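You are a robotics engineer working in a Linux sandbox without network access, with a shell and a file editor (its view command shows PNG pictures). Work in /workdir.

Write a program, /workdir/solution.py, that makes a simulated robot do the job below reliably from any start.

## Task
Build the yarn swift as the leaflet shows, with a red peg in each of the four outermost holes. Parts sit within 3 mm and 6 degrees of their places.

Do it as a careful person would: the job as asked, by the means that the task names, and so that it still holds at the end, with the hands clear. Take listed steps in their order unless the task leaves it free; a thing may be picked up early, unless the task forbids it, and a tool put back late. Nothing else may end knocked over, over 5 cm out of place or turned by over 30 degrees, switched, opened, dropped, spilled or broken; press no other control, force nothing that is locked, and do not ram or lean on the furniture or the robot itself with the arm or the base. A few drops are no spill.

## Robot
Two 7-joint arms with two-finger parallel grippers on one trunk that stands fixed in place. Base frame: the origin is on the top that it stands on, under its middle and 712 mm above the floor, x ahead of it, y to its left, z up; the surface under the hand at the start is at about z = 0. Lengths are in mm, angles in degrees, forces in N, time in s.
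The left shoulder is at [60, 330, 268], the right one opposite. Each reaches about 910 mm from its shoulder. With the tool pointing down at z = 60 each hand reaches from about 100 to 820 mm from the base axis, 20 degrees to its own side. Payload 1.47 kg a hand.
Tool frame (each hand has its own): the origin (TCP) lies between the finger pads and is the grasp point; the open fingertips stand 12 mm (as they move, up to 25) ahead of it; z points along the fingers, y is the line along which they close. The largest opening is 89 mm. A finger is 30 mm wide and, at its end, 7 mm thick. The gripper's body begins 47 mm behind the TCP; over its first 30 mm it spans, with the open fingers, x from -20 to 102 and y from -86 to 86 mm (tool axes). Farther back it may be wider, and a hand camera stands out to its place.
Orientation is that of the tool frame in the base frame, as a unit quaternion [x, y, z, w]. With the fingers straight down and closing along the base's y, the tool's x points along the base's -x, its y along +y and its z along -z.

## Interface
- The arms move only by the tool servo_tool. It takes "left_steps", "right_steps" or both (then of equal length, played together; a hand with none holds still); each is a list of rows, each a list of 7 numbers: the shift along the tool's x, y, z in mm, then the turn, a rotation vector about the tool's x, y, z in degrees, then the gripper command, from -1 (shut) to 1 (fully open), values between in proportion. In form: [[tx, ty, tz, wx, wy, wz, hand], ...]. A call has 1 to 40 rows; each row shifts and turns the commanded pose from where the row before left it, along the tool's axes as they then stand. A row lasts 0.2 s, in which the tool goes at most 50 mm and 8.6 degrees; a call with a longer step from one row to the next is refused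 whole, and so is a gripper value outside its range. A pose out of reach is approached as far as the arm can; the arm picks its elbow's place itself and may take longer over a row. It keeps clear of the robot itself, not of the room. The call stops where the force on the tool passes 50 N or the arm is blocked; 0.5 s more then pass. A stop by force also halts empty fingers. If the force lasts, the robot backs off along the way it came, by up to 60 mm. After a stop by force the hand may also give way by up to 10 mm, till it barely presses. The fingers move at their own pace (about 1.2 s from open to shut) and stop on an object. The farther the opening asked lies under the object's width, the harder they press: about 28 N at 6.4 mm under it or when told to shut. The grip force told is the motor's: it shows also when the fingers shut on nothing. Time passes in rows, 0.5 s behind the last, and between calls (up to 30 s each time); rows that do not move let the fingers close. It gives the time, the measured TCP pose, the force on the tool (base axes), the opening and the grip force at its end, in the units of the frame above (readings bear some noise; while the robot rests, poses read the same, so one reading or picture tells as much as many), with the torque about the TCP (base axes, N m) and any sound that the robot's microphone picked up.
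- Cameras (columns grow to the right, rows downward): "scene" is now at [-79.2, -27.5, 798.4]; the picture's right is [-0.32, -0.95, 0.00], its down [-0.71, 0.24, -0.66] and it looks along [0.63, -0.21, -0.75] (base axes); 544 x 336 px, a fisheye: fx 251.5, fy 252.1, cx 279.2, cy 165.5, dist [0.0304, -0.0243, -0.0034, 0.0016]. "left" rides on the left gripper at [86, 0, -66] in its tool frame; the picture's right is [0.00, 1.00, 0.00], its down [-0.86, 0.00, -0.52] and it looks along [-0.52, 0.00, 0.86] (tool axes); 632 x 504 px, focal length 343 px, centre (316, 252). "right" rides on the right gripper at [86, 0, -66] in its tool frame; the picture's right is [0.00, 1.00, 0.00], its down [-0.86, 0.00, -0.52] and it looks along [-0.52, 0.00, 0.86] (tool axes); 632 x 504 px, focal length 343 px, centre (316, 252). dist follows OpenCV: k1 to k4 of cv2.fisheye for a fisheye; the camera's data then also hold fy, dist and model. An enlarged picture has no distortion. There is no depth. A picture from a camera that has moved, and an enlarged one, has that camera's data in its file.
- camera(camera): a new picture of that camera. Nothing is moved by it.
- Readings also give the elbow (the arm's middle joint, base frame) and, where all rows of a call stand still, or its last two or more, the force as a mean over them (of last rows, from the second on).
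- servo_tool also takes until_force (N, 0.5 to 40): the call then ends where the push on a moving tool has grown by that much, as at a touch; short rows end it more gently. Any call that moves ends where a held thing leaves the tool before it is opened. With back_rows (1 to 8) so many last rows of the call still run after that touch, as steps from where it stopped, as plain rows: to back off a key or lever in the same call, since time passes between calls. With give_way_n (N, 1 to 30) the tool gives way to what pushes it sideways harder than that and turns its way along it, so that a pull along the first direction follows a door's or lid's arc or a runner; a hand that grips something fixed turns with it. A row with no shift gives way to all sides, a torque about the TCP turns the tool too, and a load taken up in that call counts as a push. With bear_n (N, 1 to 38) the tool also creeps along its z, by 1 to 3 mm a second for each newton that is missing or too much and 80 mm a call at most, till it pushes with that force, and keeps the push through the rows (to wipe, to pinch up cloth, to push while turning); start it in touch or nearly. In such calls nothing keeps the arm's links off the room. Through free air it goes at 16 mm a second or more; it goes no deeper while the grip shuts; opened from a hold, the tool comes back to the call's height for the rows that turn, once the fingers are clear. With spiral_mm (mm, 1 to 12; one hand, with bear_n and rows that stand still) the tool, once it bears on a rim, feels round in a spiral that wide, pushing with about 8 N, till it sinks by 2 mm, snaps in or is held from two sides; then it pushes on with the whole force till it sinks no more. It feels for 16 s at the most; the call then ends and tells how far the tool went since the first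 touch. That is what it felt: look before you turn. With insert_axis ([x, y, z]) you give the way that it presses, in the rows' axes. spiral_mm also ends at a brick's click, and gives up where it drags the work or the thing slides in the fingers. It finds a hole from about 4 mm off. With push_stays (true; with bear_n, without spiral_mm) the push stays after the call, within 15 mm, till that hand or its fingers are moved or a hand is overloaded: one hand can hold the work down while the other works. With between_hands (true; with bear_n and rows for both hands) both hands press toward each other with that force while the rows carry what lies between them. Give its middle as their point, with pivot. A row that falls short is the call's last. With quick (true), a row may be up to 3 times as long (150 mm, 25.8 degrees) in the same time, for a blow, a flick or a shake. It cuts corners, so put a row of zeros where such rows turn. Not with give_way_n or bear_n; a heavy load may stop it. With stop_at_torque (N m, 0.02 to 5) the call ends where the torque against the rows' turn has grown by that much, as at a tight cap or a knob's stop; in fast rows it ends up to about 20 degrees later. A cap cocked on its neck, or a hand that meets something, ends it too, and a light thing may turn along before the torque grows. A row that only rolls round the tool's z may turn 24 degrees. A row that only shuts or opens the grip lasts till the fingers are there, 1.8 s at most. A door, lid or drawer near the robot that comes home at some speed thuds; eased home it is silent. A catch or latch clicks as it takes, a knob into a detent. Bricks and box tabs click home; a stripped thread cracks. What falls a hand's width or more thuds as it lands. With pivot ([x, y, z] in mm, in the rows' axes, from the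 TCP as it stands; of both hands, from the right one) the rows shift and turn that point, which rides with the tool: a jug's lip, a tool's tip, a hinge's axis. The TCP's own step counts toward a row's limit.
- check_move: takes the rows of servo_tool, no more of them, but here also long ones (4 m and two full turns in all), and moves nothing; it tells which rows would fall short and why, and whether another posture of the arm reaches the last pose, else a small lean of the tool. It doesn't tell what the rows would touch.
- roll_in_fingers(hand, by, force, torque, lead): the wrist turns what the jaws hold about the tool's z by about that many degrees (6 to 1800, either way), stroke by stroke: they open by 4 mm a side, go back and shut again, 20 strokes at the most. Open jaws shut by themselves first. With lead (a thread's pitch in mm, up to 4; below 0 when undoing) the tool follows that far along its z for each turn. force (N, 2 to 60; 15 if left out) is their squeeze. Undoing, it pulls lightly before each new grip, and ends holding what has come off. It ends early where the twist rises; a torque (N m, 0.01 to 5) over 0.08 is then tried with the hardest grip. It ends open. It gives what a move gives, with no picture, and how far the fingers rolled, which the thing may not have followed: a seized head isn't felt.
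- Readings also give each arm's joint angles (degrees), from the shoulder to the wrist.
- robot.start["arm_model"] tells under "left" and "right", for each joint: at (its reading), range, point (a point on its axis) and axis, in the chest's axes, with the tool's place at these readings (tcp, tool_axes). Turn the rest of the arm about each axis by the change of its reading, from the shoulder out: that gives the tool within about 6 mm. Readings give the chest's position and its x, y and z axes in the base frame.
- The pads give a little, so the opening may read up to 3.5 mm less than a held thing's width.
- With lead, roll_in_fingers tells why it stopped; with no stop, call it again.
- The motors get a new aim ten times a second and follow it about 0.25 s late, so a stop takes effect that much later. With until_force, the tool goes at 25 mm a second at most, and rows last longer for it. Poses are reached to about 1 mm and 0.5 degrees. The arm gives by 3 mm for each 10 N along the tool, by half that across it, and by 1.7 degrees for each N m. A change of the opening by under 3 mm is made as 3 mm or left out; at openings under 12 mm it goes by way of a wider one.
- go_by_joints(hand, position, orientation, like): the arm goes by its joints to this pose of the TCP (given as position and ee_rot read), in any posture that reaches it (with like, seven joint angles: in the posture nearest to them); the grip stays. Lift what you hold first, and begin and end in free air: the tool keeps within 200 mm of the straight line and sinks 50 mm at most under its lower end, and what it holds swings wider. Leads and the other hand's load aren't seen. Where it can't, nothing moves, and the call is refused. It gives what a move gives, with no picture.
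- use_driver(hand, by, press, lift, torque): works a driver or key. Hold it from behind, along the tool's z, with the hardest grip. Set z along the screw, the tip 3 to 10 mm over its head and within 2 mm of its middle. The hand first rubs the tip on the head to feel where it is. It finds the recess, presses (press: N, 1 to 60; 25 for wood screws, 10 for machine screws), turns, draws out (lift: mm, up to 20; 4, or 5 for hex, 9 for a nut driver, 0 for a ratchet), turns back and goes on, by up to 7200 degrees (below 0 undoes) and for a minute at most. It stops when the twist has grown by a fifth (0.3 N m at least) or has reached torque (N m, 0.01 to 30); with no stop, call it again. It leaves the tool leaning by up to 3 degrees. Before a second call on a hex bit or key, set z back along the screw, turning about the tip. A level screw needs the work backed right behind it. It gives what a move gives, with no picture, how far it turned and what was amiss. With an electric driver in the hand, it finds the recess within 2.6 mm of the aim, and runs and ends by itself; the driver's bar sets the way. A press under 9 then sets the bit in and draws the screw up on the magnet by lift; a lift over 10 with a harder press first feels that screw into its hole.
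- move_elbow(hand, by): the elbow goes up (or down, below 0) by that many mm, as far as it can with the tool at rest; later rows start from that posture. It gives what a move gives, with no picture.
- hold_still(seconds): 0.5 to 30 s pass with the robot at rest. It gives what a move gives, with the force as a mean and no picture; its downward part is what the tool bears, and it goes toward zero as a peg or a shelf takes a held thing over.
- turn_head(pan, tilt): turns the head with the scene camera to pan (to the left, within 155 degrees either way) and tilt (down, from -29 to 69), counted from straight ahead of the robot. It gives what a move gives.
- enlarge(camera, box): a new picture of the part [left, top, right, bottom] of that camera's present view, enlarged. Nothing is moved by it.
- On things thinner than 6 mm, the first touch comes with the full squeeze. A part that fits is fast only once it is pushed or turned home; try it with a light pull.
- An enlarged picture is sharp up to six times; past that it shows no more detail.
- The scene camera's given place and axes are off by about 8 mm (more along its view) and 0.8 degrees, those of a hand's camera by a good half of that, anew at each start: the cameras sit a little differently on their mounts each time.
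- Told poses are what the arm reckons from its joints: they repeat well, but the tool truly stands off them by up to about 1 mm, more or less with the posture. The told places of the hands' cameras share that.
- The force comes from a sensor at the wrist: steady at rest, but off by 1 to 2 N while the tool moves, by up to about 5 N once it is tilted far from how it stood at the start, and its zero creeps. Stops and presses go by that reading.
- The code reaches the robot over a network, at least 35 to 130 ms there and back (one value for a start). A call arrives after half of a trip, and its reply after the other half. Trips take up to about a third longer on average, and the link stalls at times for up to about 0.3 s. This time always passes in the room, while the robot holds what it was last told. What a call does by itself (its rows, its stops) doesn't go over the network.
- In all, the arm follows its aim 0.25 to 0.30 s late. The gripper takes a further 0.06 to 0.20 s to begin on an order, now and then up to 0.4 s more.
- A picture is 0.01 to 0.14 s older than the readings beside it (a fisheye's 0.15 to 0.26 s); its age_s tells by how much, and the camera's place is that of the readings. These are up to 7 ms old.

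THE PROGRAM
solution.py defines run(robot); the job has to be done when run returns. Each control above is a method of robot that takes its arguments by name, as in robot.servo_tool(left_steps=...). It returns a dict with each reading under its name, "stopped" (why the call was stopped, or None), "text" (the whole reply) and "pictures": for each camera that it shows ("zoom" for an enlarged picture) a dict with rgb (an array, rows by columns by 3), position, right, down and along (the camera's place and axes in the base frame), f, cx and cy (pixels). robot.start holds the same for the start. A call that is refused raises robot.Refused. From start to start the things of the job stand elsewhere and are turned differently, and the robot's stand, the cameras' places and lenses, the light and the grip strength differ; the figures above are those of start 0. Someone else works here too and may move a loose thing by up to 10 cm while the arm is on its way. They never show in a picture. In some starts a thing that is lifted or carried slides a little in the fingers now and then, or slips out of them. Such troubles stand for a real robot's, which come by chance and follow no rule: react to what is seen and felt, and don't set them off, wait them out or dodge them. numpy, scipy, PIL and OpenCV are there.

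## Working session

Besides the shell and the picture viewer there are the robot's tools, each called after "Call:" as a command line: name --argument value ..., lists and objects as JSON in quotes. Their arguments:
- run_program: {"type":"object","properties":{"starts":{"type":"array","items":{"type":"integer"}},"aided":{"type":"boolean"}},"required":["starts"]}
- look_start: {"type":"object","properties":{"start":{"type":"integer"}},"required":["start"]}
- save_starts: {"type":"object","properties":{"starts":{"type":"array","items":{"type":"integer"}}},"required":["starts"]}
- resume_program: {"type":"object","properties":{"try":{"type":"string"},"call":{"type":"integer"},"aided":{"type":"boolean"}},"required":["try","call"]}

Start 0 reads:
t: 0.0
left_position: [462.4, -21.0, 292.4]
left_ee_rot: [0.0, 1.0, 0.0, 0.0]
left_contact_force: [0.0, 0.0, 0.0]
left_torque: [0.0, 0.0, 0.0]
left_opening: 88.7
left_gripper_force: 0.1
left_joint angles: [25.4, 11.4, 17.6, 92.9, -3.5, 76.2, -136.4]
left_elbow: [150.0, 269.9, 545.0]
right_position: [68.3, -730.6, 250.6]
right_ee_rot: [0.001, 1.0, 0.0, 0.0]
right_contact_force: [0.0, 0.0, 0.0]
right_torque: [0.0, 0.0, 0.0]
right_opening: 88.7
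right_gripper_force: 0.1
right_joint angles: [-89.4, -14.0, 0.5, 127.8, 0.2, 66.2, 91.1]
right_elbow: [60.0, -310.0, 564.9]
chest position: [-0.1, 0.0, 268.1]
chest axes: [[1.0, 0.0, 0.0], [0.0, 1.0, 0.0], [0.0, 0.0, 1.0]]
head pan, tilt: [-18.8, 48.5]
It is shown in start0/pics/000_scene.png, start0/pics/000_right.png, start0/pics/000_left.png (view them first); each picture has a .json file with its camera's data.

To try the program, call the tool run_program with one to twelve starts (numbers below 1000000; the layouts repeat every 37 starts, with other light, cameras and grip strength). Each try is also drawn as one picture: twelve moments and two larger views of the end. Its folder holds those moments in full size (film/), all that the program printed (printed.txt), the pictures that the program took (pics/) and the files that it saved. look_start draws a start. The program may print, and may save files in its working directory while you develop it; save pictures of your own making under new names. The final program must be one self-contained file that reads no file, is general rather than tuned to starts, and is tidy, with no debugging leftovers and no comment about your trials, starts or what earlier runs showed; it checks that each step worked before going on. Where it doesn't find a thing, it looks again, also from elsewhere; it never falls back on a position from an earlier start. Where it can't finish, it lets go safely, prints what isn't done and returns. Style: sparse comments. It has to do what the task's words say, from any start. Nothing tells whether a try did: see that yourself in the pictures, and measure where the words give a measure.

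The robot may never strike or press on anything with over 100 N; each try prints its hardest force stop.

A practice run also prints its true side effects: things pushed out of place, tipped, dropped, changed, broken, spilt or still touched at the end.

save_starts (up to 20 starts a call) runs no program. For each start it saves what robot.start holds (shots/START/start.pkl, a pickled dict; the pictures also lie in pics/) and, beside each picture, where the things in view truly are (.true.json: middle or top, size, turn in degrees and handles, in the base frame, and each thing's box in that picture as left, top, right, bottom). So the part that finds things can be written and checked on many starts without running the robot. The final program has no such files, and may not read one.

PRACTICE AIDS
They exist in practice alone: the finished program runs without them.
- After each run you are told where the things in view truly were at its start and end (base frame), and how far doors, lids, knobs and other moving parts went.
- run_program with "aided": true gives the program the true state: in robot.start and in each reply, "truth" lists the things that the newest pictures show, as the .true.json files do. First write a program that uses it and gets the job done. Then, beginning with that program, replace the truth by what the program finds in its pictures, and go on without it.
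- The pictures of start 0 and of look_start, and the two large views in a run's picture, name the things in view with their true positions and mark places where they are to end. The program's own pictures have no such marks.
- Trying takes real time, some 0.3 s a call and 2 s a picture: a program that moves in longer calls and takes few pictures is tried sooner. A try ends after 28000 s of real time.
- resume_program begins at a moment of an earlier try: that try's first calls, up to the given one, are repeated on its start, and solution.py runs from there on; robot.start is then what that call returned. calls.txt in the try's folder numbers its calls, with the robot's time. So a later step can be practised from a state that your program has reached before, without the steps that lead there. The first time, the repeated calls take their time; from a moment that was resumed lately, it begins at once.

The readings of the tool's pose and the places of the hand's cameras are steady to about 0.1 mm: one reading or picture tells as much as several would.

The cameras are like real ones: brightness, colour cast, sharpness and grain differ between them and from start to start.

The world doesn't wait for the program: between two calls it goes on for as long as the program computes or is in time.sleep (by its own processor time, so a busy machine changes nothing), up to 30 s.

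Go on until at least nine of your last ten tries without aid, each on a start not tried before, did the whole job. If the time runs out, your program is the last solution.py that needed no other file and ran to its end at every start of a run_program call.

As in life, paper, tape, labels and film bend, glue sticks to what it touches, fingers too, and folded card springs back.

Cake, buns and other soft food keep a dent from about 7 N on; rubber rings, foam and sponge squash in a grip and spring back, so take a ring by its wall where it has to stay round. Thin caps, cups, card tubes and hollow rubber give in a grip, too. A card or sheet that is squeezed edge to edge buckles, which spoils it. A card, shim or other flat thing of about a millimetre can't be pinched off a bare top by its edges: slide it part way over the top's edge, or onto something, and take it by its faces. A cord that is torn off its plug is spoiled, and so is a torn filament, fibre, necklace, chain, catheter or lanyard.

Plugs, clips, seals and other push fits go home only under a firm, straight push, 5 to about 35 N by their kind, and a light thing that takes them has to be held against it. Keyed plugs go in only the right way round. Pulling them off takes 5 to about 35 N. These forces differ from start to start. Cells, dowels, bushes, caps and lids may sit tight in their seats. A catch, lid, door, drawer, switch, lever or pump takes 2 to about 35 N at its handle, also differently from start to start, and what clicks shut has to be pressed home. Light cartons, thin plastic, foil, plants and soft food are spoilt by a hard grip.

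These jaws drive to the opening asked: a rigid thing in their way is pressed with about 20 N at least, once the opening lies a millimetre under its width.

```bash
cd /workdir; ls -laR . | head -50; for f in start0/pics/*.json; do echo $f; cat $f; echo; done; nproc; free -g; python3 -c "import cv2, scipy, numpy; print(cv2.__version__, scipy.__version__, numpy.__version__)"
```

```text
.:
total 16
drwxr-xr-x  4 agent agent 4096 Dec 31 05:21 .
drwxr-xr-x 22 root  root  4096 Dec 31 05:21 ..
drwxr-xr-x  2 agent agent 4096 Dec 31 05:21 pics
drwxr-xr-x  3 agent agent 4096 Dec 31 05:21 start0

./pics:
total 8
drwxr-xr-x 2 agent agent 4096 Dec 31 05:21 .
drwxr-xr-x 4 agent agent 4096 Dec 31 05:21 ..

./start0:
total 12
drwxr-xr-x 3 agent agent 4096 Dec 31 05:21 .
drwxr-xr-x 4 agent agent 4096 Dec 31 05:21 ..
drwxr-xr-x 2 agent agent 4096 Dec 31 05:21 pics

./start0/pics:
total 1148
drwxr-xr-x 2 agent agent   4096 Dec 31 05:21 .
drwxr-xr-x 3 agent agent   4096 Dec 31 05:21 ..
-rw-r--r-- 1 agent agent    188 Jan  1  1970 000_left.json
-rw-r--r-- 1 agent agent 434807 Jan  1  1970 000_left.png
-rw-r--r-- 1 agent agent    193 Jan  1  1970 000_right.json
-rw-r--r-- 1 agent agent 391075 Jan  1  1970 000_right.png
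-rw-r--r-- 1 agent agent    272 Jan  1  1970 000_scene.json
-rw-r--r-- 1 agent agent 322809 Jan  1  1970 000_scene.png
start0/pics/000_left.json
{"position": [375.1, -21.1, 357.6], "right": [-0.0003, 1.0, 0.0006], "down": [0.856, 0.0, 0.5168], "along": [0.5168, 0.0007, -0.8561], "f": 342.8, "cx": 316.0, "cy": 252.0, "age_s": 0.048}
start0/pics/000_right.json
{"position": [-19.2, -730.6, 316.6], "right": [0.0005, 1.0, 0.0007], "down": [0.8557, -0.0007, 0.5174], "along": [0.5174, 0.0004, -0.8557], "f": 342.8, "cx": 316.0, "cy": 252.0, "age_s": 0.023}
start0/pics/000_scene.json
{"position": [-79.2, -27.5, 798.4], "right": [-0.3225, -0.9466, 0.0], "down": [-0.7086, 0.2414, -0.663], "along": [0.6276, -0.2138, -0.7486], "f": 251.5, "cx": 279.2, "cy": 165.5, "fy": 252.1, "dist": [0.0304, -0.0243, -0.0034, 0.0016], "model": "fisheye", "age_s": 0.243}
2
               total        used        free      shared  buff/cache   available
Mem:               3           0           3           0           0           3
Swap:              0           0           0
4.12.0 1.16.1 2.3.5
```

View /workdir/start0/pics/000_scene.png

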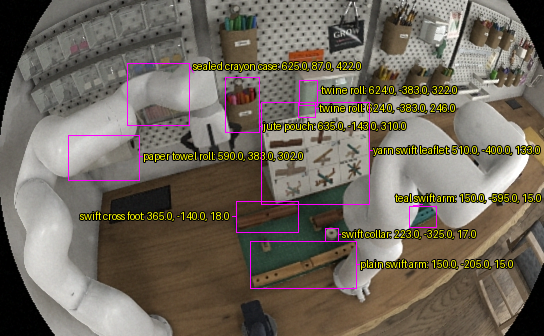

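View /workdir/start0/pics/000_left.png

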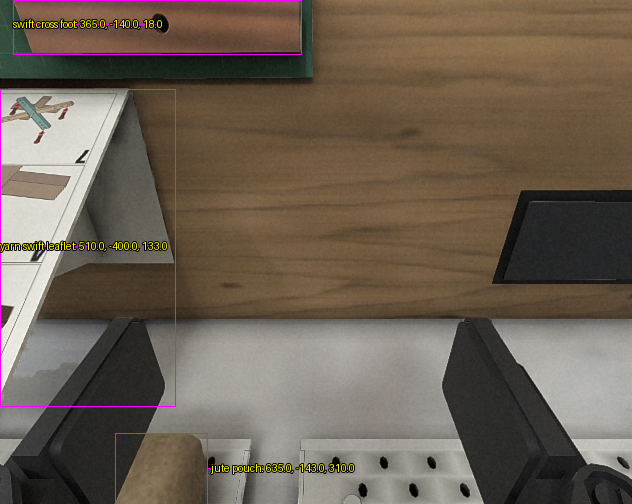

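View /workdir/start0/pics/000_right.png

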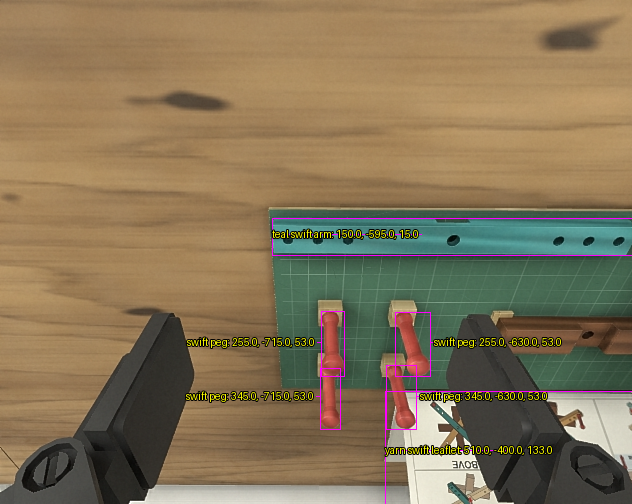

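Call:
save_starts --starts '[0,1,2,3,4,5,6,7,8,9,10,11,12,13,14,15,16,17,18,19]'

```text
shots/0: start.pkl, pics/000_scene.true.json, pics/000_right.true.json, pics/000_left.true.json
shots/1: start.pkl, pics/000_scene.true.json, pics/000_right.true.json, pics/000_left.true.json
shots/2: start.pkl, pics/000_scene.true.json, pics/000_right.true.json, pics/000_left.true.json
shots/3: start.pkl, pics/000_scene.true.json, pics/000_right.true.json, pics/000_left.true.json
shots/4: start.pkl, pics/000_scene.true.json, pics/000_right.true.json, pics/000_left.true.json
shots/5: start.pkl, pics/000_scene.true.json, pics/000_right.true.json, pics/000_left.true.json
shots/6: start.pkl, pics/000_scene.true.json, pics/000_right.true.json, pics/000_left.true.json
shots/7: start.pkl, pics/000_scene.true.json, pics/000_right.true.json, pics/000_left.true.json
shots/8: start.pkl, pics/000_scene.true.json, pics/000_right.true.json, pics/000_left.true.json
shots/9: start.pkl, pics/000_scene.true.json, pics/000_right.true.json, pics/000_left.true.json
shots/10: start.pkl, pics/000_scene.true.json, pics/000_right.true.json, pics/000_left.true.json
shots/11: start.pkl, pics/000_scene.true.json, pics/000_right.true.json, pics/000_left.true.json
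shots/12: start.pkl, pics/000_scene.true.json, pics/000_right.true.json, pics/000_left.true.json
shots/13: start.pkl, pics/000_scene.true.json, pics/000_right.true.json, pics/000_left.true.json
shots/14: start.pkl, pics/000_scene.true.json, pics/000_right.true.json, pics/000_left.true.json
shots/15: start.pkl, pics/000_scene.true.json, pics/000_right.true.json, pics/000_left.true.json
shots/16: start.pkl, pics/000_scene.true.json, pics/000_right.true.json, pics/000_left.true.json
shots/17: start.pkl, pics/000_scene.true.json, pics/000_right.true.json, pics/000_left.true.json
shots/18: start.pkl, pics/000_scene.true.json, pics/000_right.true.json, pics/000_left.true.json
shots/19: start.pkl, pics/000_scene.true.json, pics/000_right.true.json, pics/000_left.true.json
```

Call:
look_start --start 1

```text
t: 0.0
left_position: [462.0, -25.0, 278.4]
left_ee_rot: [0.0, 1.0, 0.0, 0.0]
left_contact_force: [0.0, 0.0, 0.0]
left_torque: [0.0, 0.0, 0.0]
left_opening: 88.8
left_gripper_force: 0.0
left_joint angles: [25.4, 12.0, 18.0, 94.4, -3.8, 74.2, -135.9]
left_elbow: [152.0, 268.0, 544.1]
right_position: [68.7, -730.9, 354.0]
right_ee_rot: [-0.002, 1.0, -0.001, -0.002]
right_contact_force: [0.0, 0.0, 0.0]
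right_torque: [0.0, 0.0, 0.0]
right_opening: 88.8
right_gripper_force: 0.1
right_joint angles: [-86.4, -14.9, -1.9, 111.7, -0.6, 83.1, 91.6]
right_elbow: [57.1, -305.9, 565.1]
chest position: [-0.1, -0.0, 267.9]
chest axes: [[1.0, -0.0002, 0.0], [0.0002, 1.0, 0.0], [0.0, 0.0, 1.0]]
head pan, tilt: [-24.5, 49.0]
pictures: runs/002_start1/pics/000_scene.png, runs/002_start1/pics/000_right.png, runs/002_start1/pics/000_left.png
```

```bash
cd /workdir; ls -R shots/0; for f in shots/0/pics/*.true.json; do echo $f; cat $f; echo; done; python3 -c "
import pickle
d=pickle.load(open('shots/0/start.pkl','rb'))
for k,v in d.items():
    if k=='pictures':
        for c,p in v.items(): print(c,{kk:(vv if kk!='rgb' else vv.shape) for kk,vv in p.items()})
    else: print(k,repr(v))
"
```

```text
shots/0:
pics
start.pkl

shots/0/pics:
000_left.json
000_left.png
000_left.true.json
000_right.json
000_right.png
000_right.true.json
000_scene.json
000_scene.png
000_scene.true.json
shots/0/pics/000_left.true.json
{"time_s": 0.0, "things": [{"name": "swift cross foot", "centre": [365.0, -140.0, 18.0], "size": [220.0, 40.0, 24.0], "yaw": -90.0, "tilt": 0, "foot_top_z": [6.0, 30.0], "box": [13, 0, 301, 54]}, {"name": "swift collar", "centre": [223.0, -325.0, 17.0], "size": [40.0, 40.0, 22.0], "yaw": -18.0, "tilt": 0, "foot_top_z": [6.0, 28.0]}, {"name": "plain swift arm", "centre": [150.0, -205.0, 15.0], "size": [360.0, 32.0, 18.0], "yaw": -90.0, "tilt": 0, "foot_top_z": [6.0, 24.0]}, {"name": "teal swift arm", "centre": [150.0, -595.0, 15.0], "size": [360.0, 32.0, 18.0], "yaw": -90.0, "tilt": 0, "foot_top_z": [6.0, 24.0]}, {"name": "swift peg", "centre": [255.0, -630.0, 53.0], "size": [22.0, 22.0, 92.0], "yaw": -90.0, "tilt": 0, "foot_top_z": [7.0, 99.0]}, {"name": "swift peg", "centre": [255.0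, -715.0, 53.0], "size": [22.0, 22.0, 92.0], "yaw": -90.0, "tilt": 0, "foot_top_z": [7.0, 99.0]}, {"name": "swift peg", "centre": [345.0, -630.0, 53.0], "size": [22.0, 22.0, 92.0], "yaw": -90.0, "tilt": 0, "foot_top_z": [7.0, 99.0]}, {"name": "swift peg", "centre": [345.0, -715.0, 53.0], "size": [22.0, 22.0, 92.0], "yaw": -90.0, "tilt": 0, "foot_top_z": [7.0, 99.0]}, {"name": "jute pouch", "centre": [635.0, -143.0, 310.0], "size": [98.0, 72.0, 182.0], "yaw": -90.0, "tilt": 2, "foot_top_z": [218.0, 402.0], "box": [115, 433, 207, 504]}, {"name": "sealed crayon case", "centre": [625.0, 87.0, 422.0], "size": [183.0, 24.0, 168.0], "yaw": -90.0, "tilt": 0, "foot_top_z": [338.0, 506.0]}, {"name": "twine roll", "centre": [624.0, -383.0, 322.0], "size": [60.0, 57.0, 76.0], "yaw": -90.0, "tilt": 0, "foot_top_z": [284.0, 360.0]}, {"name": "twine roll", "centre": [624.0, -383.0, 246.0], "size": [60.0, 57.0, 76.0], "yaw": -90.0, "tilt": 0, "foot_top_z": [208.0, 284.0]}, {"name": "paper towel roll", "centre": [590.0, 383.0, 302.0], "size": [100.0, 95.0, 274.0], "yaw": 90.0, "tilt": 90, "foot_top_z": [251.0, 353.0]}, {"name": "yarn swift leaflet", "centre": [510.0, -400.0, 133.0], "size": [420.0, 193.0, 265.0], "yaw": -90.0, "tilt": 0, "foot_top_z": [0.0, 265.0], "box": [0, 89, 175, 406]}]}
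shots/0/pics/000_right.true.json
{"time_s": 0.0, "things": [{"name": "swift cross foot", "centre": [365.0, -140.0, 18.0], "size": [220.0, 40.0, 24.0], "yaw": -90.0, "tilt": 0, "foot_top_z": [6.0, 30.0]}, {"name": "swift collar", "centre": [223.0, -325.0, 17.0], "size": [40.0, 40.0, 22.0], "yaw": -18.0, "tilt": 0, "foot_top_z": [6.0, 28.0]}, {"name": "plain swift arm", "centre": [150.0, -205.0, 15.0], "size": [360.0, 32.0, 18.0], "yaw": -90.0, "tilt": 0, "foot_top_z": [6.0, 24.0]}, {"name": "teal swift arm", "centre": [150.0, -595.0, 15.0], "size": [360.0, 32.0, 18.0], "yaw": -90.0, "tilt": 0, "foot_top_z": [6.0, 24.0], "box": [272, 218, 632, 255]}, {"name": "swift peg", "centre": [255.0, -630.0, 53.0], "size": [22.0, 22.0, 92.0], "yaw": -90.0, "tilt": 0, "foot_top_z": [7.0, 99.0], "box": [395, 312, 430, 376]}, {"name": "swift peg", "centre": [255.0, -715.0, 53.0], "size": [22.0, 22.0, 92.0], "yaw": -90.0, "tilt": 0, "foot_top_z": [7.0, 99.0], "box": [321, 311, 344, 376]}, {"name": "swift peg", "centre": [345.0, -630.0, 53.0], "size": [22.0, 22.0, 92.0], "yaw": -90.0, "tilt": 0, "foot_top_z": [7.0, 99.0], "box": [386, 365, 416, 429]}, {"name": "swift peg", "centre": [345.0, -715.0, 53.0], "size": [22.0, 22.0, 92.0], "yaw": -90.0, "tilt": 0, "foot_top_z": [7.0, 99.0], "box": [320, 368, 340, 429]}, {"name": "jute pouch", "centre": [635.0, -143.0, 310.0], "size": [98.0, 72.0, 182.0], "yaw": -90.0, "tilt": 2, "foot_top_z": [218.0, 402.0]}, {"name": "sealed crayon case", "centre": [625.0, 87.0, 422.0], "size": [183.0, 24.0, 168.0], "yaw": -90.0, "tilt": 0, "foot_top_z": [338.0, 506.0]}, {"name": "twine roll", "centre": [624.0, -383.0, 322.0], "size": [60.0, 57.0, 76.0], "yaw": -90.0, "tilt": 0, "foot_top_z": [284.0, 360.0]}, {"name": "twine roll", "centre": [624.0, -383.0, 246.0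], "size": [60.0, 57.0, 76.0], "yaw": -90.0, "tilt": 0, "foot_top_z": [208.0, 284.0]}, {"name": "paper towel roll", "centre": [590.0, 383.0, 302.0], "size": [100.0, 95.0, 274.0], "yaw": 90.0, "tilt": 90, "foot_top_z": [251.0, 353.0]}, {"name": "yarn swift leaflet", "centre": [510.0, -400.0, 133.0], "size": [420.0, 193.0, 265.0], "yaw": -90.0, "tilt": 0, "foot_top_z": [0.0, 265.0], "box": [385, 391, 632, 504]}]}
shots/0/pics/000_scene.true.json
{"time_s": 0.0, "things": [{"name": "swift cross foot", "centre": [365.0, -140.0, 18.0], "size": [220.0, 40.0, 24.0], "yaw": -90.0, "tilt": 0, "foot_top_z": [6.0, 30.0], "box": [236, 201, 298, 232]}, {"name": "swift collar", "centre": [223.0, -325.0, 17.0], "size": [40.0, 40.0, 22.0], "yaw": -18.0, "tilt": 0, "foot_top_z": [6.0, 28.0], "box": [325, 228, 338, 241]}, {"name": "plain swift arm", "centre": [150.0, -205.0, 15.0], "size": [360.0, 32.0, 18.0], "yaw": -90.0, "tilt": 0, "foot_top_z": [6.0, 24.0], "box": [250, 241, 356, 288]}, {"name": "teal swift arm", "centre": [150.0, -595.0, 15.0], "size": [360.0, 32.0, 18.0], "yaw": -90.0, "tilt": 0, "foot_top_z": [6.0, 24.0], "box": [409, 206, 436, 227]}, {"name": "swift peg", "centre": [255.0, -630.0, 53.0], "size": [22.0, 22.0, 92.0], "yaw": -90.0, "tilt": 0, "foot_top_z": [7.0, 99.0]}, {"name": "swift peg", "centre": [255.0, -715.0, 53.0], "size": [22.0, 22.0, 92.0], "yaw": -90.0, "tilt": 0, "foot_top_z": [7.0, 99.0]}, {"name": "swift peg", "centre": [345.0, -630.0, 53.0], "size": [22.0, 22.0, 92.0], "yaw": -90.0, "tilt": 0, "foot_top_z": [7.0, 99.0]}, {"name": "swift peg", "centre": [345.0, -715.0, 53.0], "size": [22.0, 22.0, 92.0], "yaw": -90.0, "tilt": 0, "foot_top_z": [7.0, 99.0]}, {"name": "jute pouch", "centre": [635.0, -143.0, 310.0], "size": [98.0, 72.0, 182.0], "yaw": -90.0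, "tilt": 2, "foot_top_z": [218.0, 402.0], "box": [225, 77, 259, 132]}, {"name": "sealed crayon case", "centre": [625.0, 87.0, 422.0], "size": [183.0, 24.0, 168.0], "yaw": -90.0, "tilt": 0, "foot_top_z": [338.0, 506.0], "box": [127, 63, 189, 125]}, {"name": "twine roll", "centre": [624.0, -383.0, 322.0], "size": [60.0, 57.0, 76.0], "yaw": -90.0, "tilt": 0, "foot_top_z": [284.0, 360.0], "box": [299, 80, 317, 105]}, {"name": "twine roll", "centre": [624.0, -383.0, 246.0], "size": [60.0, 57.0, 76.0], "yaw": -90.0, "tilt": 0, "foot_top_z": [208.0, 284.0], "box": [298, 102, 315, 117]}, {"name": "paper towel roll", "centre": [590.0, 383.0, 302.0], "size": [100.0, 95.0, 274.0], "yaw": 90.0, "tilt": 90, "foot_top_z": [251.0, 353.0], "box": [68, 135, 139, 180]}, {"name": "yarn swift leaflet", "centre": [510.0, -400.0, 133.0], "size": [420.0, 193.0, 265.0], "yaw": -90.0, "tilt": 0, "foot_top_z": [0.0, 265.0], "box": [261, 102, 369, 204]}]}
stopped None
text 't: 0.0\nleft_position: [462.4, -21.0, 292.4]\nleft_ee_rot: [0.0, 1.0, 0.0, 0.0]\nleft_contact_force: [0.0, 0.0, 0.0]\nleft_torque: [0.0, 0.0, 0.0]\nleft_opening: 88.7\nleft_gripper_force: 0.1\nleft_joint angles: [25.4, 11.4, 17.6, 92.9, -3.5, 76.2, -136.4]\nleft_elbow: [150.0, 269.9, 545.0]\nright_position: [68.3, -730.6, 250.6]\nright_ee_rot: [0.001, 1.0, 0.0, 0.0]\nright_contact_force: [0.0, 0.0, 0.0]\nright_torque: [0.0, 0.0, 0.0]\nright_opening: 88.7\nright_gripper_force: 0.1\nright_joint angles: [-89.4, -14.0, 0.5, 127.8, 0.2, 66.2, 91.1]\nright_elbow: [60.0, -310.0, 564.9]\nchest position: [-0.1, 0.0, 268.1]\nchest axes: [[1.0, 0.0, 0.0], [0.0, 1.0, 0.0], [0.0, 0.0, 1.0]]\nhead pan, tilt: [-18.8, 48.5]'
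t 0.0
left_position [462.4, -21.0, 292.4]
left_ee_rot [0.0, 1.0, 0.0, 0.0]
left_contact_force [0.0, 0.0, 0.0]
left_torque [0.0, 0.0, 0.0]
left_opening 88.7
left_gripper_force 0.1
left_joint angles [25.4, 11.4, 17.6, 92.9, -3.5, 76.2, -136.4]
left_elbow [150.0, 269.9, 545.0]
right_position [68.3, -730.6, 250.6]
right_ee_rot [0.001, 1.0, 0.0, 0.0]
right_contact_force [0.0, 0.0, 0.0]
right_torque [0.0, 0.0, 0.0]
right_opening 88.7
right_gripper_force 0.1
right_joint angles [-89.4, -14.0, 0.5, 127.8, 0.2, 66.2, 91.1]
right_elbow [60.0, -310.0, 564.9]
chest position [-0.1, 0.0, 268.1]
chest axes [[1.0, 0.0, 0.0], [0.0, 1.0, 0.0], [0.0, 0.0, 1.0]]
head pan, tilt [-18.8, 48.5]
scene {'position': array([-79.2, -27.5, 798.4]), 'right': array([-0.3225, -0.9466,  0.    ]), 'down': array([-0.7086,  0.2414, -0.663 ]), 'along': array([ 0.6276, -0.2138, -0.7486]), 'f': 251.5, 'cx': 279.2, 'cy': 165.5, 'fy': 252.1, 'dist': array([ 0.0304, -0.0243, -0.0034,  0.0016]), 'model': 'fisheye', 'age_s': 0.243, 'rgb': (336, 544, 3)}
right {'position': array([ -19.2, -730.6,  316.6]), 'right': array([5.e-04, 1.e+00, 7.e-04]), 'down': array([ 8.557e-01, -7.000e-04,  5.174e-01]), 'along': array([ 5.174e-01,  4.000e-04, -8.557e-01]), 'f': 342.8, 'cx': 316.0, 'cy': 252.0, 'age_s': 0.023, 'rgb': (504, 632, 3)}
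left {'position': array([375.1, -21.1, 357.6]), 'right': array([-3.e-04,  1.e+00,  6.e-04]), 'down': array([0.856 , 0.    , 0.5168]), 'along': array([ 5.168e-01,  7.000e-04, -8.561e-01]), 'f': 342.8, 'cx': 316.0, 'cy': 252.0, 'age_s': 0.048, 'rgb': (504, 632, 3)}
arm_model {'left': {'at': [25.4, 11.36, 17.63, 92.94, -3.53, 76.23, -136.44], 'range': [[-175.0, 175.0], [-116.0, 118.0], [-175.0, 175.0], [-3.0, 181.0], [-175.0, 175.0], [-95.0, 178.0], [-175.0, 175.0]], 'point': [[60.0, 330.0, 0.0], [60.0, 330.0, 0.0], [112.1, 305.2, 287.3], [149.6, 269.8, 277.4], [407.4, 31.4, 271.1], [407.4, 31.4, 271.1], [462.5, -20.9, 174.2]], 'axis': [[0.0, 0.0, -1.0], [0.429, 0.9033, 0.0], [-0.1779, 0.0845, -0.9804], [0.6771, 0.7335, -0.0596], [-0.704, 0.6692, 0.2378], [0.689, 0.7248, 0.0002], [-0.0003, 0.0, 1.0]], 'slides': [False, False, False, False, False, False, False], 'tcp': [462.5, -20.9, 24.4], 'tool_axes': [[-1.0, -0.0002, -0.0003], [-0.0002, 1.0, 0.0], [0.0003, 0.0, -1.0]]}, 'right': {'at': [-89.4, -14.02, 0.5, 127.84, 0.18, 66.19, 91.07], 'range': [[-175.0, 175.0], [-116.0, 118.0], [-175.0, 175.0], [-3.0, 181.0], [-175.0, 175.0], [-95.0, 178.0], [-175.0, 175.0]], 'point': [[60.0, -330.0, 0.0], [60.0, -330.0, 0.0], [59.3, -259.0, 284.3], [60.2, -310.0, 297.0], [66.6, -654.5, 229.6], [66.6, -654.5, 229.6], [68.1, -730.5, 132.6]], 'axis': [[0.0, 0.0, 1.0], [0.9999, 0.0105, 0.0], [-0.0025, 0.2422, 0.9702], [0.9998, 0.019, -0.0021], [0.0165, -0.9147, -0.4039], [0.9998, 0.0177, 0.0008], [0.0008, 0.0002, -1.0]], 'slides': [False, False, False, False, False, False, False], 'tcp': [68.2, -730.5, -17.2], 'tool_axes': [[-1.0, 0.001, -0.0008], [0.001, 1.0, 0.0002], [0.0008, 0.0002, -1.0]]}}
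```

View /workdir/runs/002_start1/pics/000_scene.png

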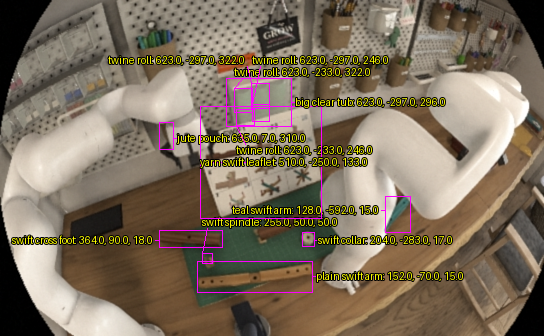

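View /workdir/runs/002_start1/pics/000_right.png

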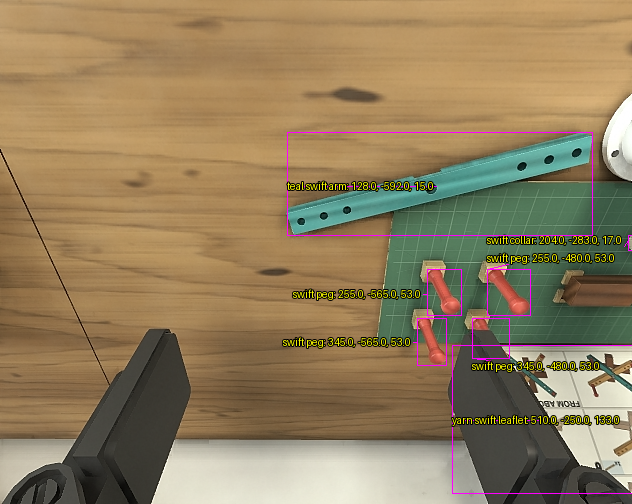

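Call:
save_starts --starts '[20,21,22,23,24,25,26,27,28,29,30,31,32,33,34,35,36]'

```text
shots/20: start.pkl, pics/000_scene.true.json, pics/000_right.true.json, pics/000_left.true.json
shots/21: start.pkl, pics/000_scene.true.json, pics/000_right.true.json, pics/000_left.true.json
shots/22: start.pkl, pics/000_scene.true.json, pics/000_right.true.json, pics/000_left.true.json
shots/23: start.pkl, pics/000_scene.true.json, pics/000_right.true.json, pics/000_left.true.json
shots/24: start.pkl, pics/000_scene.true.json, pics/000_right.true.json, pics/000_left.true.json
shots/25: start.pkl, pics/000_scene.true.json, pics/000_right.true.json, pics/000_left.true.json
shots/26: start.pkl, pics/000_scene.true.json, pics/000_right.true.json, pics/000_left.true.json
shots/27: start.pkl, pics/000_scene.true.json, pics/000_right.true.json, pics/000_left.true.json
shots/28: start.pkl, pics/000_scene.true.json, pics/000_right.true.json, pics/000_left.true.json
shots/29: start.pkl, pics/000_scene.true.json, pics/000_right.true.json, pics/000_left.true.json
shots/30: start.pkl, pics/000_scene.true.json, pics/000_right.true.json, pics/000_left.true.json
shots/31: start.pkl, pics/000_scene.true.json, pics/000_right.true.json, pics/000_left.true.json
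shots/32: start.pkl, pics/000_scene.true.json, pics/000_right.true.json, pics/000_left.true.json
shots/33: start.pkl, pics/000_scene.true.json, pics/000_right.true.json, pics/000_left.true.json
shots/34: start.pkl, pics/000_scene.true.json, pics/000_right.true.json, pics/000_left.true.json
shots/35: start.pkl, pics/000_scene.true.json, pics/000_right.true.json, pics/000_left.true.json
shots/36: start.pkl, pics/000_scene.true.json, pics/000_right.true.json, pics/000_left.true.json
```

```bash
cd /workdir; cat > tab.py <<'E'
import json,pickle,sys
for s in range(37):
    try: d=pickle.load(open(f'shots/{s}/start.pkl','rb'))
    except: continue
    t=json.load(open(f'shots/{s}/pics/000_scene.true.json'))['things']
    print('==',s,'L',d['left_position'],'R',d['right_position'],d['head pan, tilt'],d['chest position'])
    print('   '+'; '.join(f"{x['name'].replace('swift ','')} {[int(v) for v in x['centre']]} {x['yaw']:.0f}/{x['tilt']}" for x in t if 'swift' in x['name']))
E
python3 tab.py
```

```text
== 0 L [462.4, -21.0, 292.4] R [68.3, -730.6, 250.6] [-18.8, 48.5] [-0.1, 0.0, 268.1]
   cross foot [365, -140, 18] -90/0; collar [223, -325, 17] -18/0; plain arm [150, -205, 15] -90/0; teal arm [150, -595, 15] -90/0; peg [255, -630, 53] -90/0; peg [255, -715, 53] -90/0; peg [345, -630, 53] -90/0; peg [345, -715, 53] -90/0; yarn leaflet [510, -400, 133] -90/0
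== 1 L [462.0, -25.0, 278.4] R [68.7, -730.9, 354.0] [-24.5, 49.0] [-0.1, -0.0, 267.9]
   cross foot [364, 90, 18] -114/0; spindle [255, 50, 50] -90/0; collar [204, -283, 17] -179/0; plain arm [152, -70, 15] -105/0; teal arm [128, -592, 15] -74/0; peg [255, -480, 53] -90/0; peg [255, -565, 53] -90/0; peg [345, -480, 53] -90/0; peg [345, -565, 53] -90/0; yarn leaflet [510, -250, 133] -90/0
== 2 L [388.3, -49.0, 308.0] R [68.2, -730.4, 308.9] [-45.4, 43.4] [0.1, 0.1, 268.0]
   cross foot [328, -50, 18] 87/0; spindle [255, -50, 50] -90/0; collar [357, -307, 17] 37/0; plain arm [150, -155, 15] -90/0; teal arm [171, -499, 15] 177/0; peg [255, -580, 53] -90/0; peg [255, -665, 53] -90/0; peg [345, -580, 53] -90/0; peg [345, -665, 53] -90/0; yarn leaflet [510, -350, 133] -90/0
== 3 L [390.3, -36.6, 314.1] R [68.5, -730.1, 289.3] [-42.4, 53.4] [0.3, -0.0, 268.0]
   cross foot [409, -17, 18] 111/6; spindle [255, -50, 50] -90/0; collar [325, -165, 17] -20/0; plain arm [150, -155, 15] -90/0; teal arm [130, -595, 15] 111/0; peg [255, -580, 53] -90/0; peg [255, -665, 53] -90/0; peg [345, -580, 53] -90/0; peg [345, -665, 53] -90/0
== 4 L [456.8, -74.0, 267.2] R [68.1, -730.4, 358.6] [-27.8, 58.0] [-0.1, 0.1, 268.0]
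   cross foot [365, -90, 18] -90/0; collar [303, 4, 17] 150/0; plain arm [150, -155, 15] -90/0; teal arm [150, -545, 15] -90/0; peg [255, -580, 53] -90/0; peg [255, -665, 53] -90/0; peg [345, -580, 53] -90/0; peg [345, -665, 53] -90/0; yarn leaflet [510, -350, 133] -90/0
== 5 L [461.7, -13.8, 281.9] R [67.8, -730.5, 278.3] [-49.5, 63.3] [0.0, -0.1, 267.9]
   cross foot [351, -316, 18] -87/0; spindle [255, -50, 50] -90/0; collar [336, -27, 17] 8/0; plain arm [129, -62, 15] 83/0; teal arm [149, -589, 15] 73/0; peg [255, -580, 53] -90/0; peg [255, -665, 53] -90/0; peg [345, -580, 53] -90/0; peg [345, -665, 53] -90/0
== 6 L [462.2, -18.8, 338.1] R [68.6, -730.2, 309.0] [-16.5, 68.8] [0.1, -0.2, 268.0]
   cross foot [365, -90, 18] -90/0; collar [261, -5, 17] 110/0; plain arm [161, -194, 15] 87/0; teal arm [162, -587, 15] 75/0; peg [255, -580, 53] -90/0; peg [255, -665, 53] -90/0; peg [345, -580, 53] -90/0; peg [345, -665, 53] -90/0
== 7 L [462.5, -21.1, 320.7] R [68.4, -730.6, 345.3] [-41.8, 68.8] [-0.1, 0.1, 268.1]
   cross foot [397, -55, 17] 5/3; spindle [255, -50, 50] -90/0; collar [351, -416, 17] -152/0; plain arm [154, -99, 15] 98/0; teal arm [126, -648, 15] -107/0; peg [255, -580, 53] -90/0; peg [255, -665, 53] -90/0; peg [345, -580, 53] -90/0; peg [345, -665, 53] -90/0
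== 8 L [386.9, -61.4, 302.6] R [68.3, -730.6, 266.2] [-42.2, 68.8] [-0.0, -0.0, 268.1]
   cross foot [362, -12, 18] 96/0; spindle [255, 0, 50] -90/0; collar [208, -365, 17] -13/0; plain arm [150, -105, 15] -90/0; teal arm [131, -577, 15] -116/0; peg [255, -530, 53] -90/0; peg [255, -615, 53] -90/0; peg [345, -530, 53] -90/0; peg [345, -615, 53] -90/0; yarn leaflet [510, -300, 133] -90/0
== 9 L [461.4, -33.0, 346.7] R [68.3, -730.4, 342.7] [-43.3, 68.8] [-0.1, -0.0, 268.0]
   cross foot [377, -281, 18] -91/0; spindle [255, -50, 50] -90/0; collar [244, -180, 17] -84/0; plain arm [150, -155, 15] -90/0; teal arm [138, -644, 15] 73/0; peg [255, -580, 53] -90/0; peg [255, -665, 53] -90/0; peg [345, -580, 53] -90/0; peg [345, -665, 53] -90/0
== 10 L [69.0, 730.4, 299.9] R [460.8, 42.0, 260.2] [54.1, 68.8] [0.0, -0.0, 268.0]
   cross foot [401, 547, 17] 0/3; spindle [255, 550, 50] -90/0; collar [267, 606, 17] 162/0; plain arm [115, 453, 15] 7/2; teal arm [219, -122, 15] -1/0; peg [255, 20, 53] -90/0; peg [255, -65, 53] -90/0; peg [345, 20, 53] -90/0; peg [345, -65, 53] -90/0
== 11 L [502.7, -13.8, 274.0] R [68.2, -730.5, 356.2] [-47.0, 60.7] [0.1, 0.1, 268.1]
   cross foot [387, 44, 18] -166/0; spindle [255, 50, 50] -90/0; collar [341, -76, 17] -164/0; plain arm [150, -55, 15] -90/0; teal arm [127, -571, 15] -71/0; peg [255, -480, 53] -90/0; peg [255, -565, 53] -90/0; peg [345, -480, 53] -90/0; peg [345, -565, 53] -90/0; yarn leaflet [510, -250, 133] -90/0
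== 12 L [461.9, -27.0, 352.8] R [338.9, -526.5, 352.9] [-33.9, 68.8] [0.0, -0.1, 268.0]
   cross foot [365, 110, 18] -90/0; spindle [255, 150, 50] -90/0; collar [205, 167, 17] 67/0; plain arm [150, 45, 15] -90/0; teal arm [209, -173, 15] -91/0; peg [255, -380, 53] -90/0; peg [255, -465, 53] -90/0; peg [345, -380, 53] -90/0; peg [345, -465, 53] -90/0
== 13 L [462.4, -3.2, 327.3] R [67.9, -730.4, 251.1] [-30.5, 65.5] [-0.0, 0.1, 268.0]
   cross foot [320, -83, 18] 93/0; spindle [255, -50, 50] -90/0; collar [386, -19, 17] -132/0; plain arm [150, -155, 15] -90/0; teal arm [150, -545, 15] -90/0; peg [255, -580, 53] -90/0; peg [255, -665, 53] -90/0; peg [345, -580, 53] -90/0; peg [345, -665, 53] -90/0
== 14 L [462.3, -22.4, 329.8] R [68.1, -730.7, 293.3] [-44.3, 68.8] [-0.1, -0.1, 267.9]
   cross foot [340, 3, 18] -101/0; spindle [255, 50, 50] -90/0; collar [117, -246, 15] -169/14; plain arm [148, 30, 15] -104/0; teal arm [173, -544, 15] 92/0; peg [255, -480, 53] -90/0; peg [255, -565, 53] -90/0; peg [345, -565, 53] -90/0
== 15 L [457.2, -69.3, 228.2] R [68.5, -730.5, 310.6] [-24.2, 65.1] [0.1, 0.1, 268.0]
   cross foot [352, 47, 18] 76/0; spindle [255, 50, 50] -90/0; collar [367, -150, 17] -52/0; plain arm [152, -13, 15] -102/0; teal arm [150, -445, 15] -90/0; peg [255, -480, 53] -90/0; peg [255, -565, 53] -90/0; peg [345, -480, 53] -90/0; peg [345, -565, 53] -90/0; yarn leaflet [510, -250, 133] -90/0
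== 16 L [389.7, -35.6, 301.6] R [68.1, -730.0, 281.9] [-50.6, 53.0] [0.0, -0.0, 268.1]
   cross foot [363, -15, 18] -91/0; spindle [255, -50, 50] -90/0; collar [305, -134, 17] 75/0; plain arm [163, -112, 15] -89/0; teal arm [114, -642, 14] 99/6; peg [255, -580, 53] -90/0; peg [255, -665, 53] -90/0; peg [345, -580, 53] -90/0; peg [345, -665, 53] -90/0
== 17 L [388.3, -51.0, 279.6] R [383.8, -401.0, 337.7] [-8.3, 68.8] [0.2, 0.1, 268.1]
   cross foot [365, 10, 18] -90/0; collar [300, 22, 17] 100/0; plain arm [130, -16, 15] 103/0; teal arm [150, -445, 15] -90/0; peg [255, -480, 53] -90/0; peg [255, -565, 53] -90/0; peg [345, -480, 53] -90/0; peg [345, -565, 53] -90/0
== 18 L [459.1, -59.2, 228.3] R [68.7, -730.6, 315.0] [-29.0, 68.8] [-0.0, -0.2, 267.9]
   cross foot [384, -6, 18] -176/0; spindle [255, 0, 50] -90/0; collar [293, -135, 17] -178/0; plain arm [166, -62, 15] 88/0; teal arm [204, -573, 15] 90/0; peg [255, -530, 53] -90/0; peg [255, -615, 53] -90/0; peg [345, -530, 53] -90/0; peg [345, -615, 53] -90/0; yarn leaflet [510, -300, 133] -90/0
== 19 L [462.4, -26.3, 260.5] R [68.3, -730.4, 310.0] [-31.1, 44.1] [0.2, -0.1, 267.9]
   cross foot [308, 40, 17] -18/6; spindle [255, -50, 50] -90/0; collar [218, -171, 17] -52/0; plain arm [150, -155, 15] -90/0; teal arm [159, -614, 15] -103/0; peg [255, -580, 53] -90/0; peg [255, -665, 53] -90/0; peg [345, -580, 53] -90/0; peg [345, -665, 53] -90/0; yarn leaflet [510, -350, 133] -90/0
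== 20 L [461.2, -37.9, 228.6] R [68.3, -730.5, 319.4] [-40.8, 58.6] [-0.1, -0.0, 268.0]
   cross foot [347, -87, 18] 91/0; spindle [255, 0, 50] -90/0; collar [349, -284, 17] 47/0; plain arm [150, -105, 15] -90/0; teal arm [171, -554, 15] -77/0; peg [255, -530, 53] -90/0; peg [255, -615, 53] -90/0; peg [345, -615, 53] -90/0; yarn leaflet [510, -300, 133] -90/0
== 21 L [389.8, -36.7, 279.6] R [68.3, -730.3, 317.2] [-37.8, 68.8] [0.0, -0.1, 268.0]
   cross foot [418, 156, 17] -156/3; spindle [255, 150, 50] -90/0; collar [269, 87, 17] -105/0; plain arm [158, -55, 15] -100/0; teal arm [163, -511, 15] 91/0; peg [255, -380, 53] -90/0; peg [255, -465, 53] -90/0; peg [345, -380, 53] -90/0; peg [345, -465, 53] -90/0; yarn leaflet [510, -150, 133] -90/0
== 22 L [455.2, -83.7, 254.6] R [67.9, -730.5, 316.0] [-30.6, 61.8] [0.1, 0.0, 267.8]
   cross foot [353, 107, 18] -178/0; spindle [255, 50, 50] -90/0; collar [186, -147, 17] -118/0; plain arm [77, -63, 12] -102/3; teal arm [162, -492, 15] -91/0; peg [255, -480, 53] -90/0; peg [255, -565, 53] -90/0; peg [345, -565, 53] -90/0; yarn leaflet [510, -250, 133] -90/0
== 23 L [462.5, -21.0, 286.6] R [68.2, -730.5, 272.5] [-17.7, 68.3] [-0.0, 0.1, 267.9]
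   cross foot [369, -6, 18] 114/0; collar [293, -170, 17] -19/0; plain arm [150, -155, 15] -90/0; teal arm [141, -616, 15] -96/0; peg [255, -580, 53] -90/0; peg [255, -665, 53] -90/0; peg [345, -580, 53] -90/0; peg [345, -665, 53] -90/0
== 24 L [454.0, -89.7, 280.9] R [67.6, -730.1, 310.3] [-43.9, 61.9] [-0.0, -0.1, 268.0]
   cross foot [400, -14, 18] 136/0; spindle [255, -50, 50] -90/0; collar [369, -288, 17] 112/0; plain arm [148, -103, 15] 91/0; teal arm [150, -545, 15] -90/0; peg [255, -580, 53] -90/0; peg [255, -665, 53] -90/0; peg [345, -580, 53] -90/0; peg [345, -665, 53] -90/0; yarn leaflet [510, -350, 133] -90/0
== 25 L [460.9, -45.7, 228.8] R [68.1, -730.4, 284.6] [-42.4, 68.8] [0.1, 0.1, 267.9]
   cross foot [367, -15, 18] -132/0; spindle [255, -50, 50] -90/0; collar [214, -315, 17] 43/0; plain arm [150, -155, 15] -90/0; teal arm [150, -545, 15] -90/0; peg [255, -580, 53] -90/0; peg [255, -665, 53] -90/0; peg [345, -580, 53] -90/0; peg [345, -665, 53] -90/0; yarn leaflet [510, -350, 133] -90/0
== 26 L [456.0, -78.3, 271.8] R [68.7, -730.6, 291.7] [-25.2, 68.8] [0.1, 0.0, 267.9]
   cross foot [301, 136, 17] 179/14; spindle [255, 50, 50] -90/0; collar [285, 2, 17] 122/0; plain arm [150, -55, 15] -90/0; teal arm [178, -528, 15] -80/0; peg [255, -480, 53] -90/0; peg [255, -565, 53] -90/0; peg [345, -565, 53] -90/0
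== 27 L [384.8, -73.0, 344.1] R [68.9, -729.8, 263.1] [-9.7, 61.2] [-0.2, -0.1, 268.0]
   cross foot [377, 211, 17] -86/3; collar [246, 89, 17] 101/0; plain arm [150, 45, 15] -90/0; teal arm [171, -465, 15] -98/0; peg [255, -380, 53] -90/0; peg [255, -465, 53] -90/0; peg [345, -380, 53] -90/0; peg [345, -465, 53] -90/0
== 28 L [385.6, -69.0, 355.4] R [68.2, -730.2, 314.8] [-6.4, 48.1] [-0.1, -0.0, 268.0]
   cross foot [397, 70, 17] 9/3; spindle [255, 50, 50] -90/0; collar [323, -46, 17] 104/0; plain arm [150, -55, 15] -90/0; teal arm [202, -414, 15] -177/0; peg [255, -480, 53] -90/0; peg [255, -565, 53] -90/0; peg [345, -480, 53] -90/0; peg [345, -565, 53] -90/0
== 29 L [458.9, -58.5, 228.2] R [68.2, -730.3, 257.4] [-32.5, 59.9] [-0.1, 0.0, 267.8]
   cross foot [383, 81, 18] -116/0; spindle [255, 50, 50] -90/0; collar [371, -169, 17] 33/0; plain arm [158, 9, 15] 75/0; teal arm [182, -571, 15] 91/0; peg [255, -480, 53] -90/0; peg [255, -565, 53] -90/0; peg [345, -480, 53] -90/0; peg [345, -565, 53] -90/0; yarn leaflet [510, -250, 133] -90/0
== 30 L [462.4, -2.6, 346.7] R [68.4, -730.2, 272.7] [-39.6, 59.7] [0.0, 0.0, 268.1]
   cross foot [416, 194, 17] -169/3; spindle [255, 150, 50] -90/0; collar [211, 242, 15] -115/12; plain arm [150, 45, 15] -90/0; teal arm [175, -461, 15] -102/0; peg [255, -380, 53] -90/0; peg [255, -465, 53] -90/0; peg [345, -380, 53] -90/0; peg [345, -465, 53] -90/0
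== 31 L [463.0, -6.9, 321.4] R [68.9, -730.6, 309.1] [-10.0, 68.8] [-0.1, 0.1, 268.1]
   cross foot [385, -7, 18] 131/0; collar [355, -335, 17] 102/0; plain arm [150, -155, 15] -90/0; teal arm [150, -545, 15] -90/0; peg [255, -580, 53] -90/0; peg [255, -665, 53] -90/0; peg [345, -580, 53] -90/0; peg [345, -665, 53] -90/0
== 32 L [457.4, -70.5, 228.4] R [68.5, -730.1, 269.5] [-43.3, 68.8] [-0.0, -0.0, 268.2]
   cross foot [397, 3, 18] -123/0; spindle [255, -50, 50] -90/0; collar [346, -403, 17] 3/0; plain arm [150, -155, 15] -90/0; teal arm [153, -607, 15] 71/0; peg [255, -580, 53] -90/0; peg [255, -665, 53] -90/0; peg [345, -580, 53] -90/0; peg [345, -665, 53] -90/0; yarn leaflet [510, -350, 133] -90/0
== 33 L [527.8, -15.1, 271.5] R [67.5, -730.7, 331.9] [-34.9, 41.8] [0.1, -0.1, 268.0]
   cross foot [337, -48, 18] -79/0; spindle [255, -50, 50] -90/0; collar [224, -179, 17] 41/0; plain arm [150, -155, 15] -90/0; teal arm [150, -545, 15] -90/0; peg [255, -580, 53] -90/0; peg [255, -665, 53] -90/0; peg [345, -580, 53] -90/0; peg [345, -665, 53] -90/0
== 34 L [463.1, -4.8, 266.8] R [67.7, -730.8, 311.0] [-19.6, 68.8] [0.0, 0.2, 268.0]
   cross foot [370, 6, 18] 42/0; collar [355, -265, 17] 74/0; plain arm [150, -155, 15] -90/0; teal arm [150, -545, 15] -90/0; peg [255, -580, 53] -90/0; peg [255, -665, 53] -90/0; peg [345, -580, 53] -90/0; peg [345, -665, 53] -90/0
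== 35 L [494.0, -13.9, 282.9] R [68.2, -730.4, 338.3] [-44.1, 58.8] [0.0, -0.0, 268.0]
   cross foot [334, -32, 18] -95/0; spindle [255, -50, 50] -90/0; collar [370, -286, 17] -57/0; plain arm [169, -94, 15] -102/0; teal arm [149, -569, 15] -86/0; peg [255, -580, 53] -90/0; peg [255, -665, 53] -90/0; peg [345, -580, 53] -90/0; peg [345, -665, 53] -90/0
== 36 L [386.6, -59.8, 338.7] R [68.7, -730.6, 358.4] [-56.6, 48.6] [0.1, -0.1, 267.9]
   cross foot [376, -15, 18] -117/0; spindle [255, -50, 50] -90/0; collar [227, -452, 17] -176/0; plain arm [168, -102, 15] 102/0; teal arm [150, -545, 15] -90/0; peg [255, -580, 53] -90/0; peg [255, -665, 53] -90/0; peg [345, -580, 53] -90/0; peg [345, -665, 53] -90/0; yarn leaflet [510, -350, 133] -90/0
```

```bash
cd /workdir; cat > solution.py <<'E'
import numpy as np, pickle
from scipy.spatial.transform import Rotation as Rot
from PIL import Image

def run(robot):
    print(robot.start.get('truth'))
    r = robot.turn_head(pan=-32, tilt=45)
    print(r['text']); print(r.keys(), r['pictures'].keys())
    r = robot.camera(camera='scene')
    print(r['text']); print(r.get('truth'))
    r = robot.enlarge(camera='scene', box=[200, 100, 360, 230])
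    print(r['text'], r['pictures']['zoom']['rgb'].shape)
    for b in ([220,110,310,170],[260,110,350,170],[220,160,310,220],[260,160,350,220]):
        r = robot.enlarge(camera='scene', box=b)
    r = robot.go_by_joints(hand='right', position=[250,-400,300], orientation=[0,1,0,0])
    print(r['text'])
    r = robot.camera(camera='right')
    print(r.get('truth'))
    r = robot.go_by_joints(hand='left', position=[280,-80,280], orientation=[0,1,0,0])
    r = robot.camera(camera='left')
    print(r.get('truth'))
    r = robot.servo_tool(left_steps=[[0,0,-5,0,0,0,1]])
    print(r['text']); print(r.keys(), r['pictures'].keys())
E
```

```text
(no output)
```

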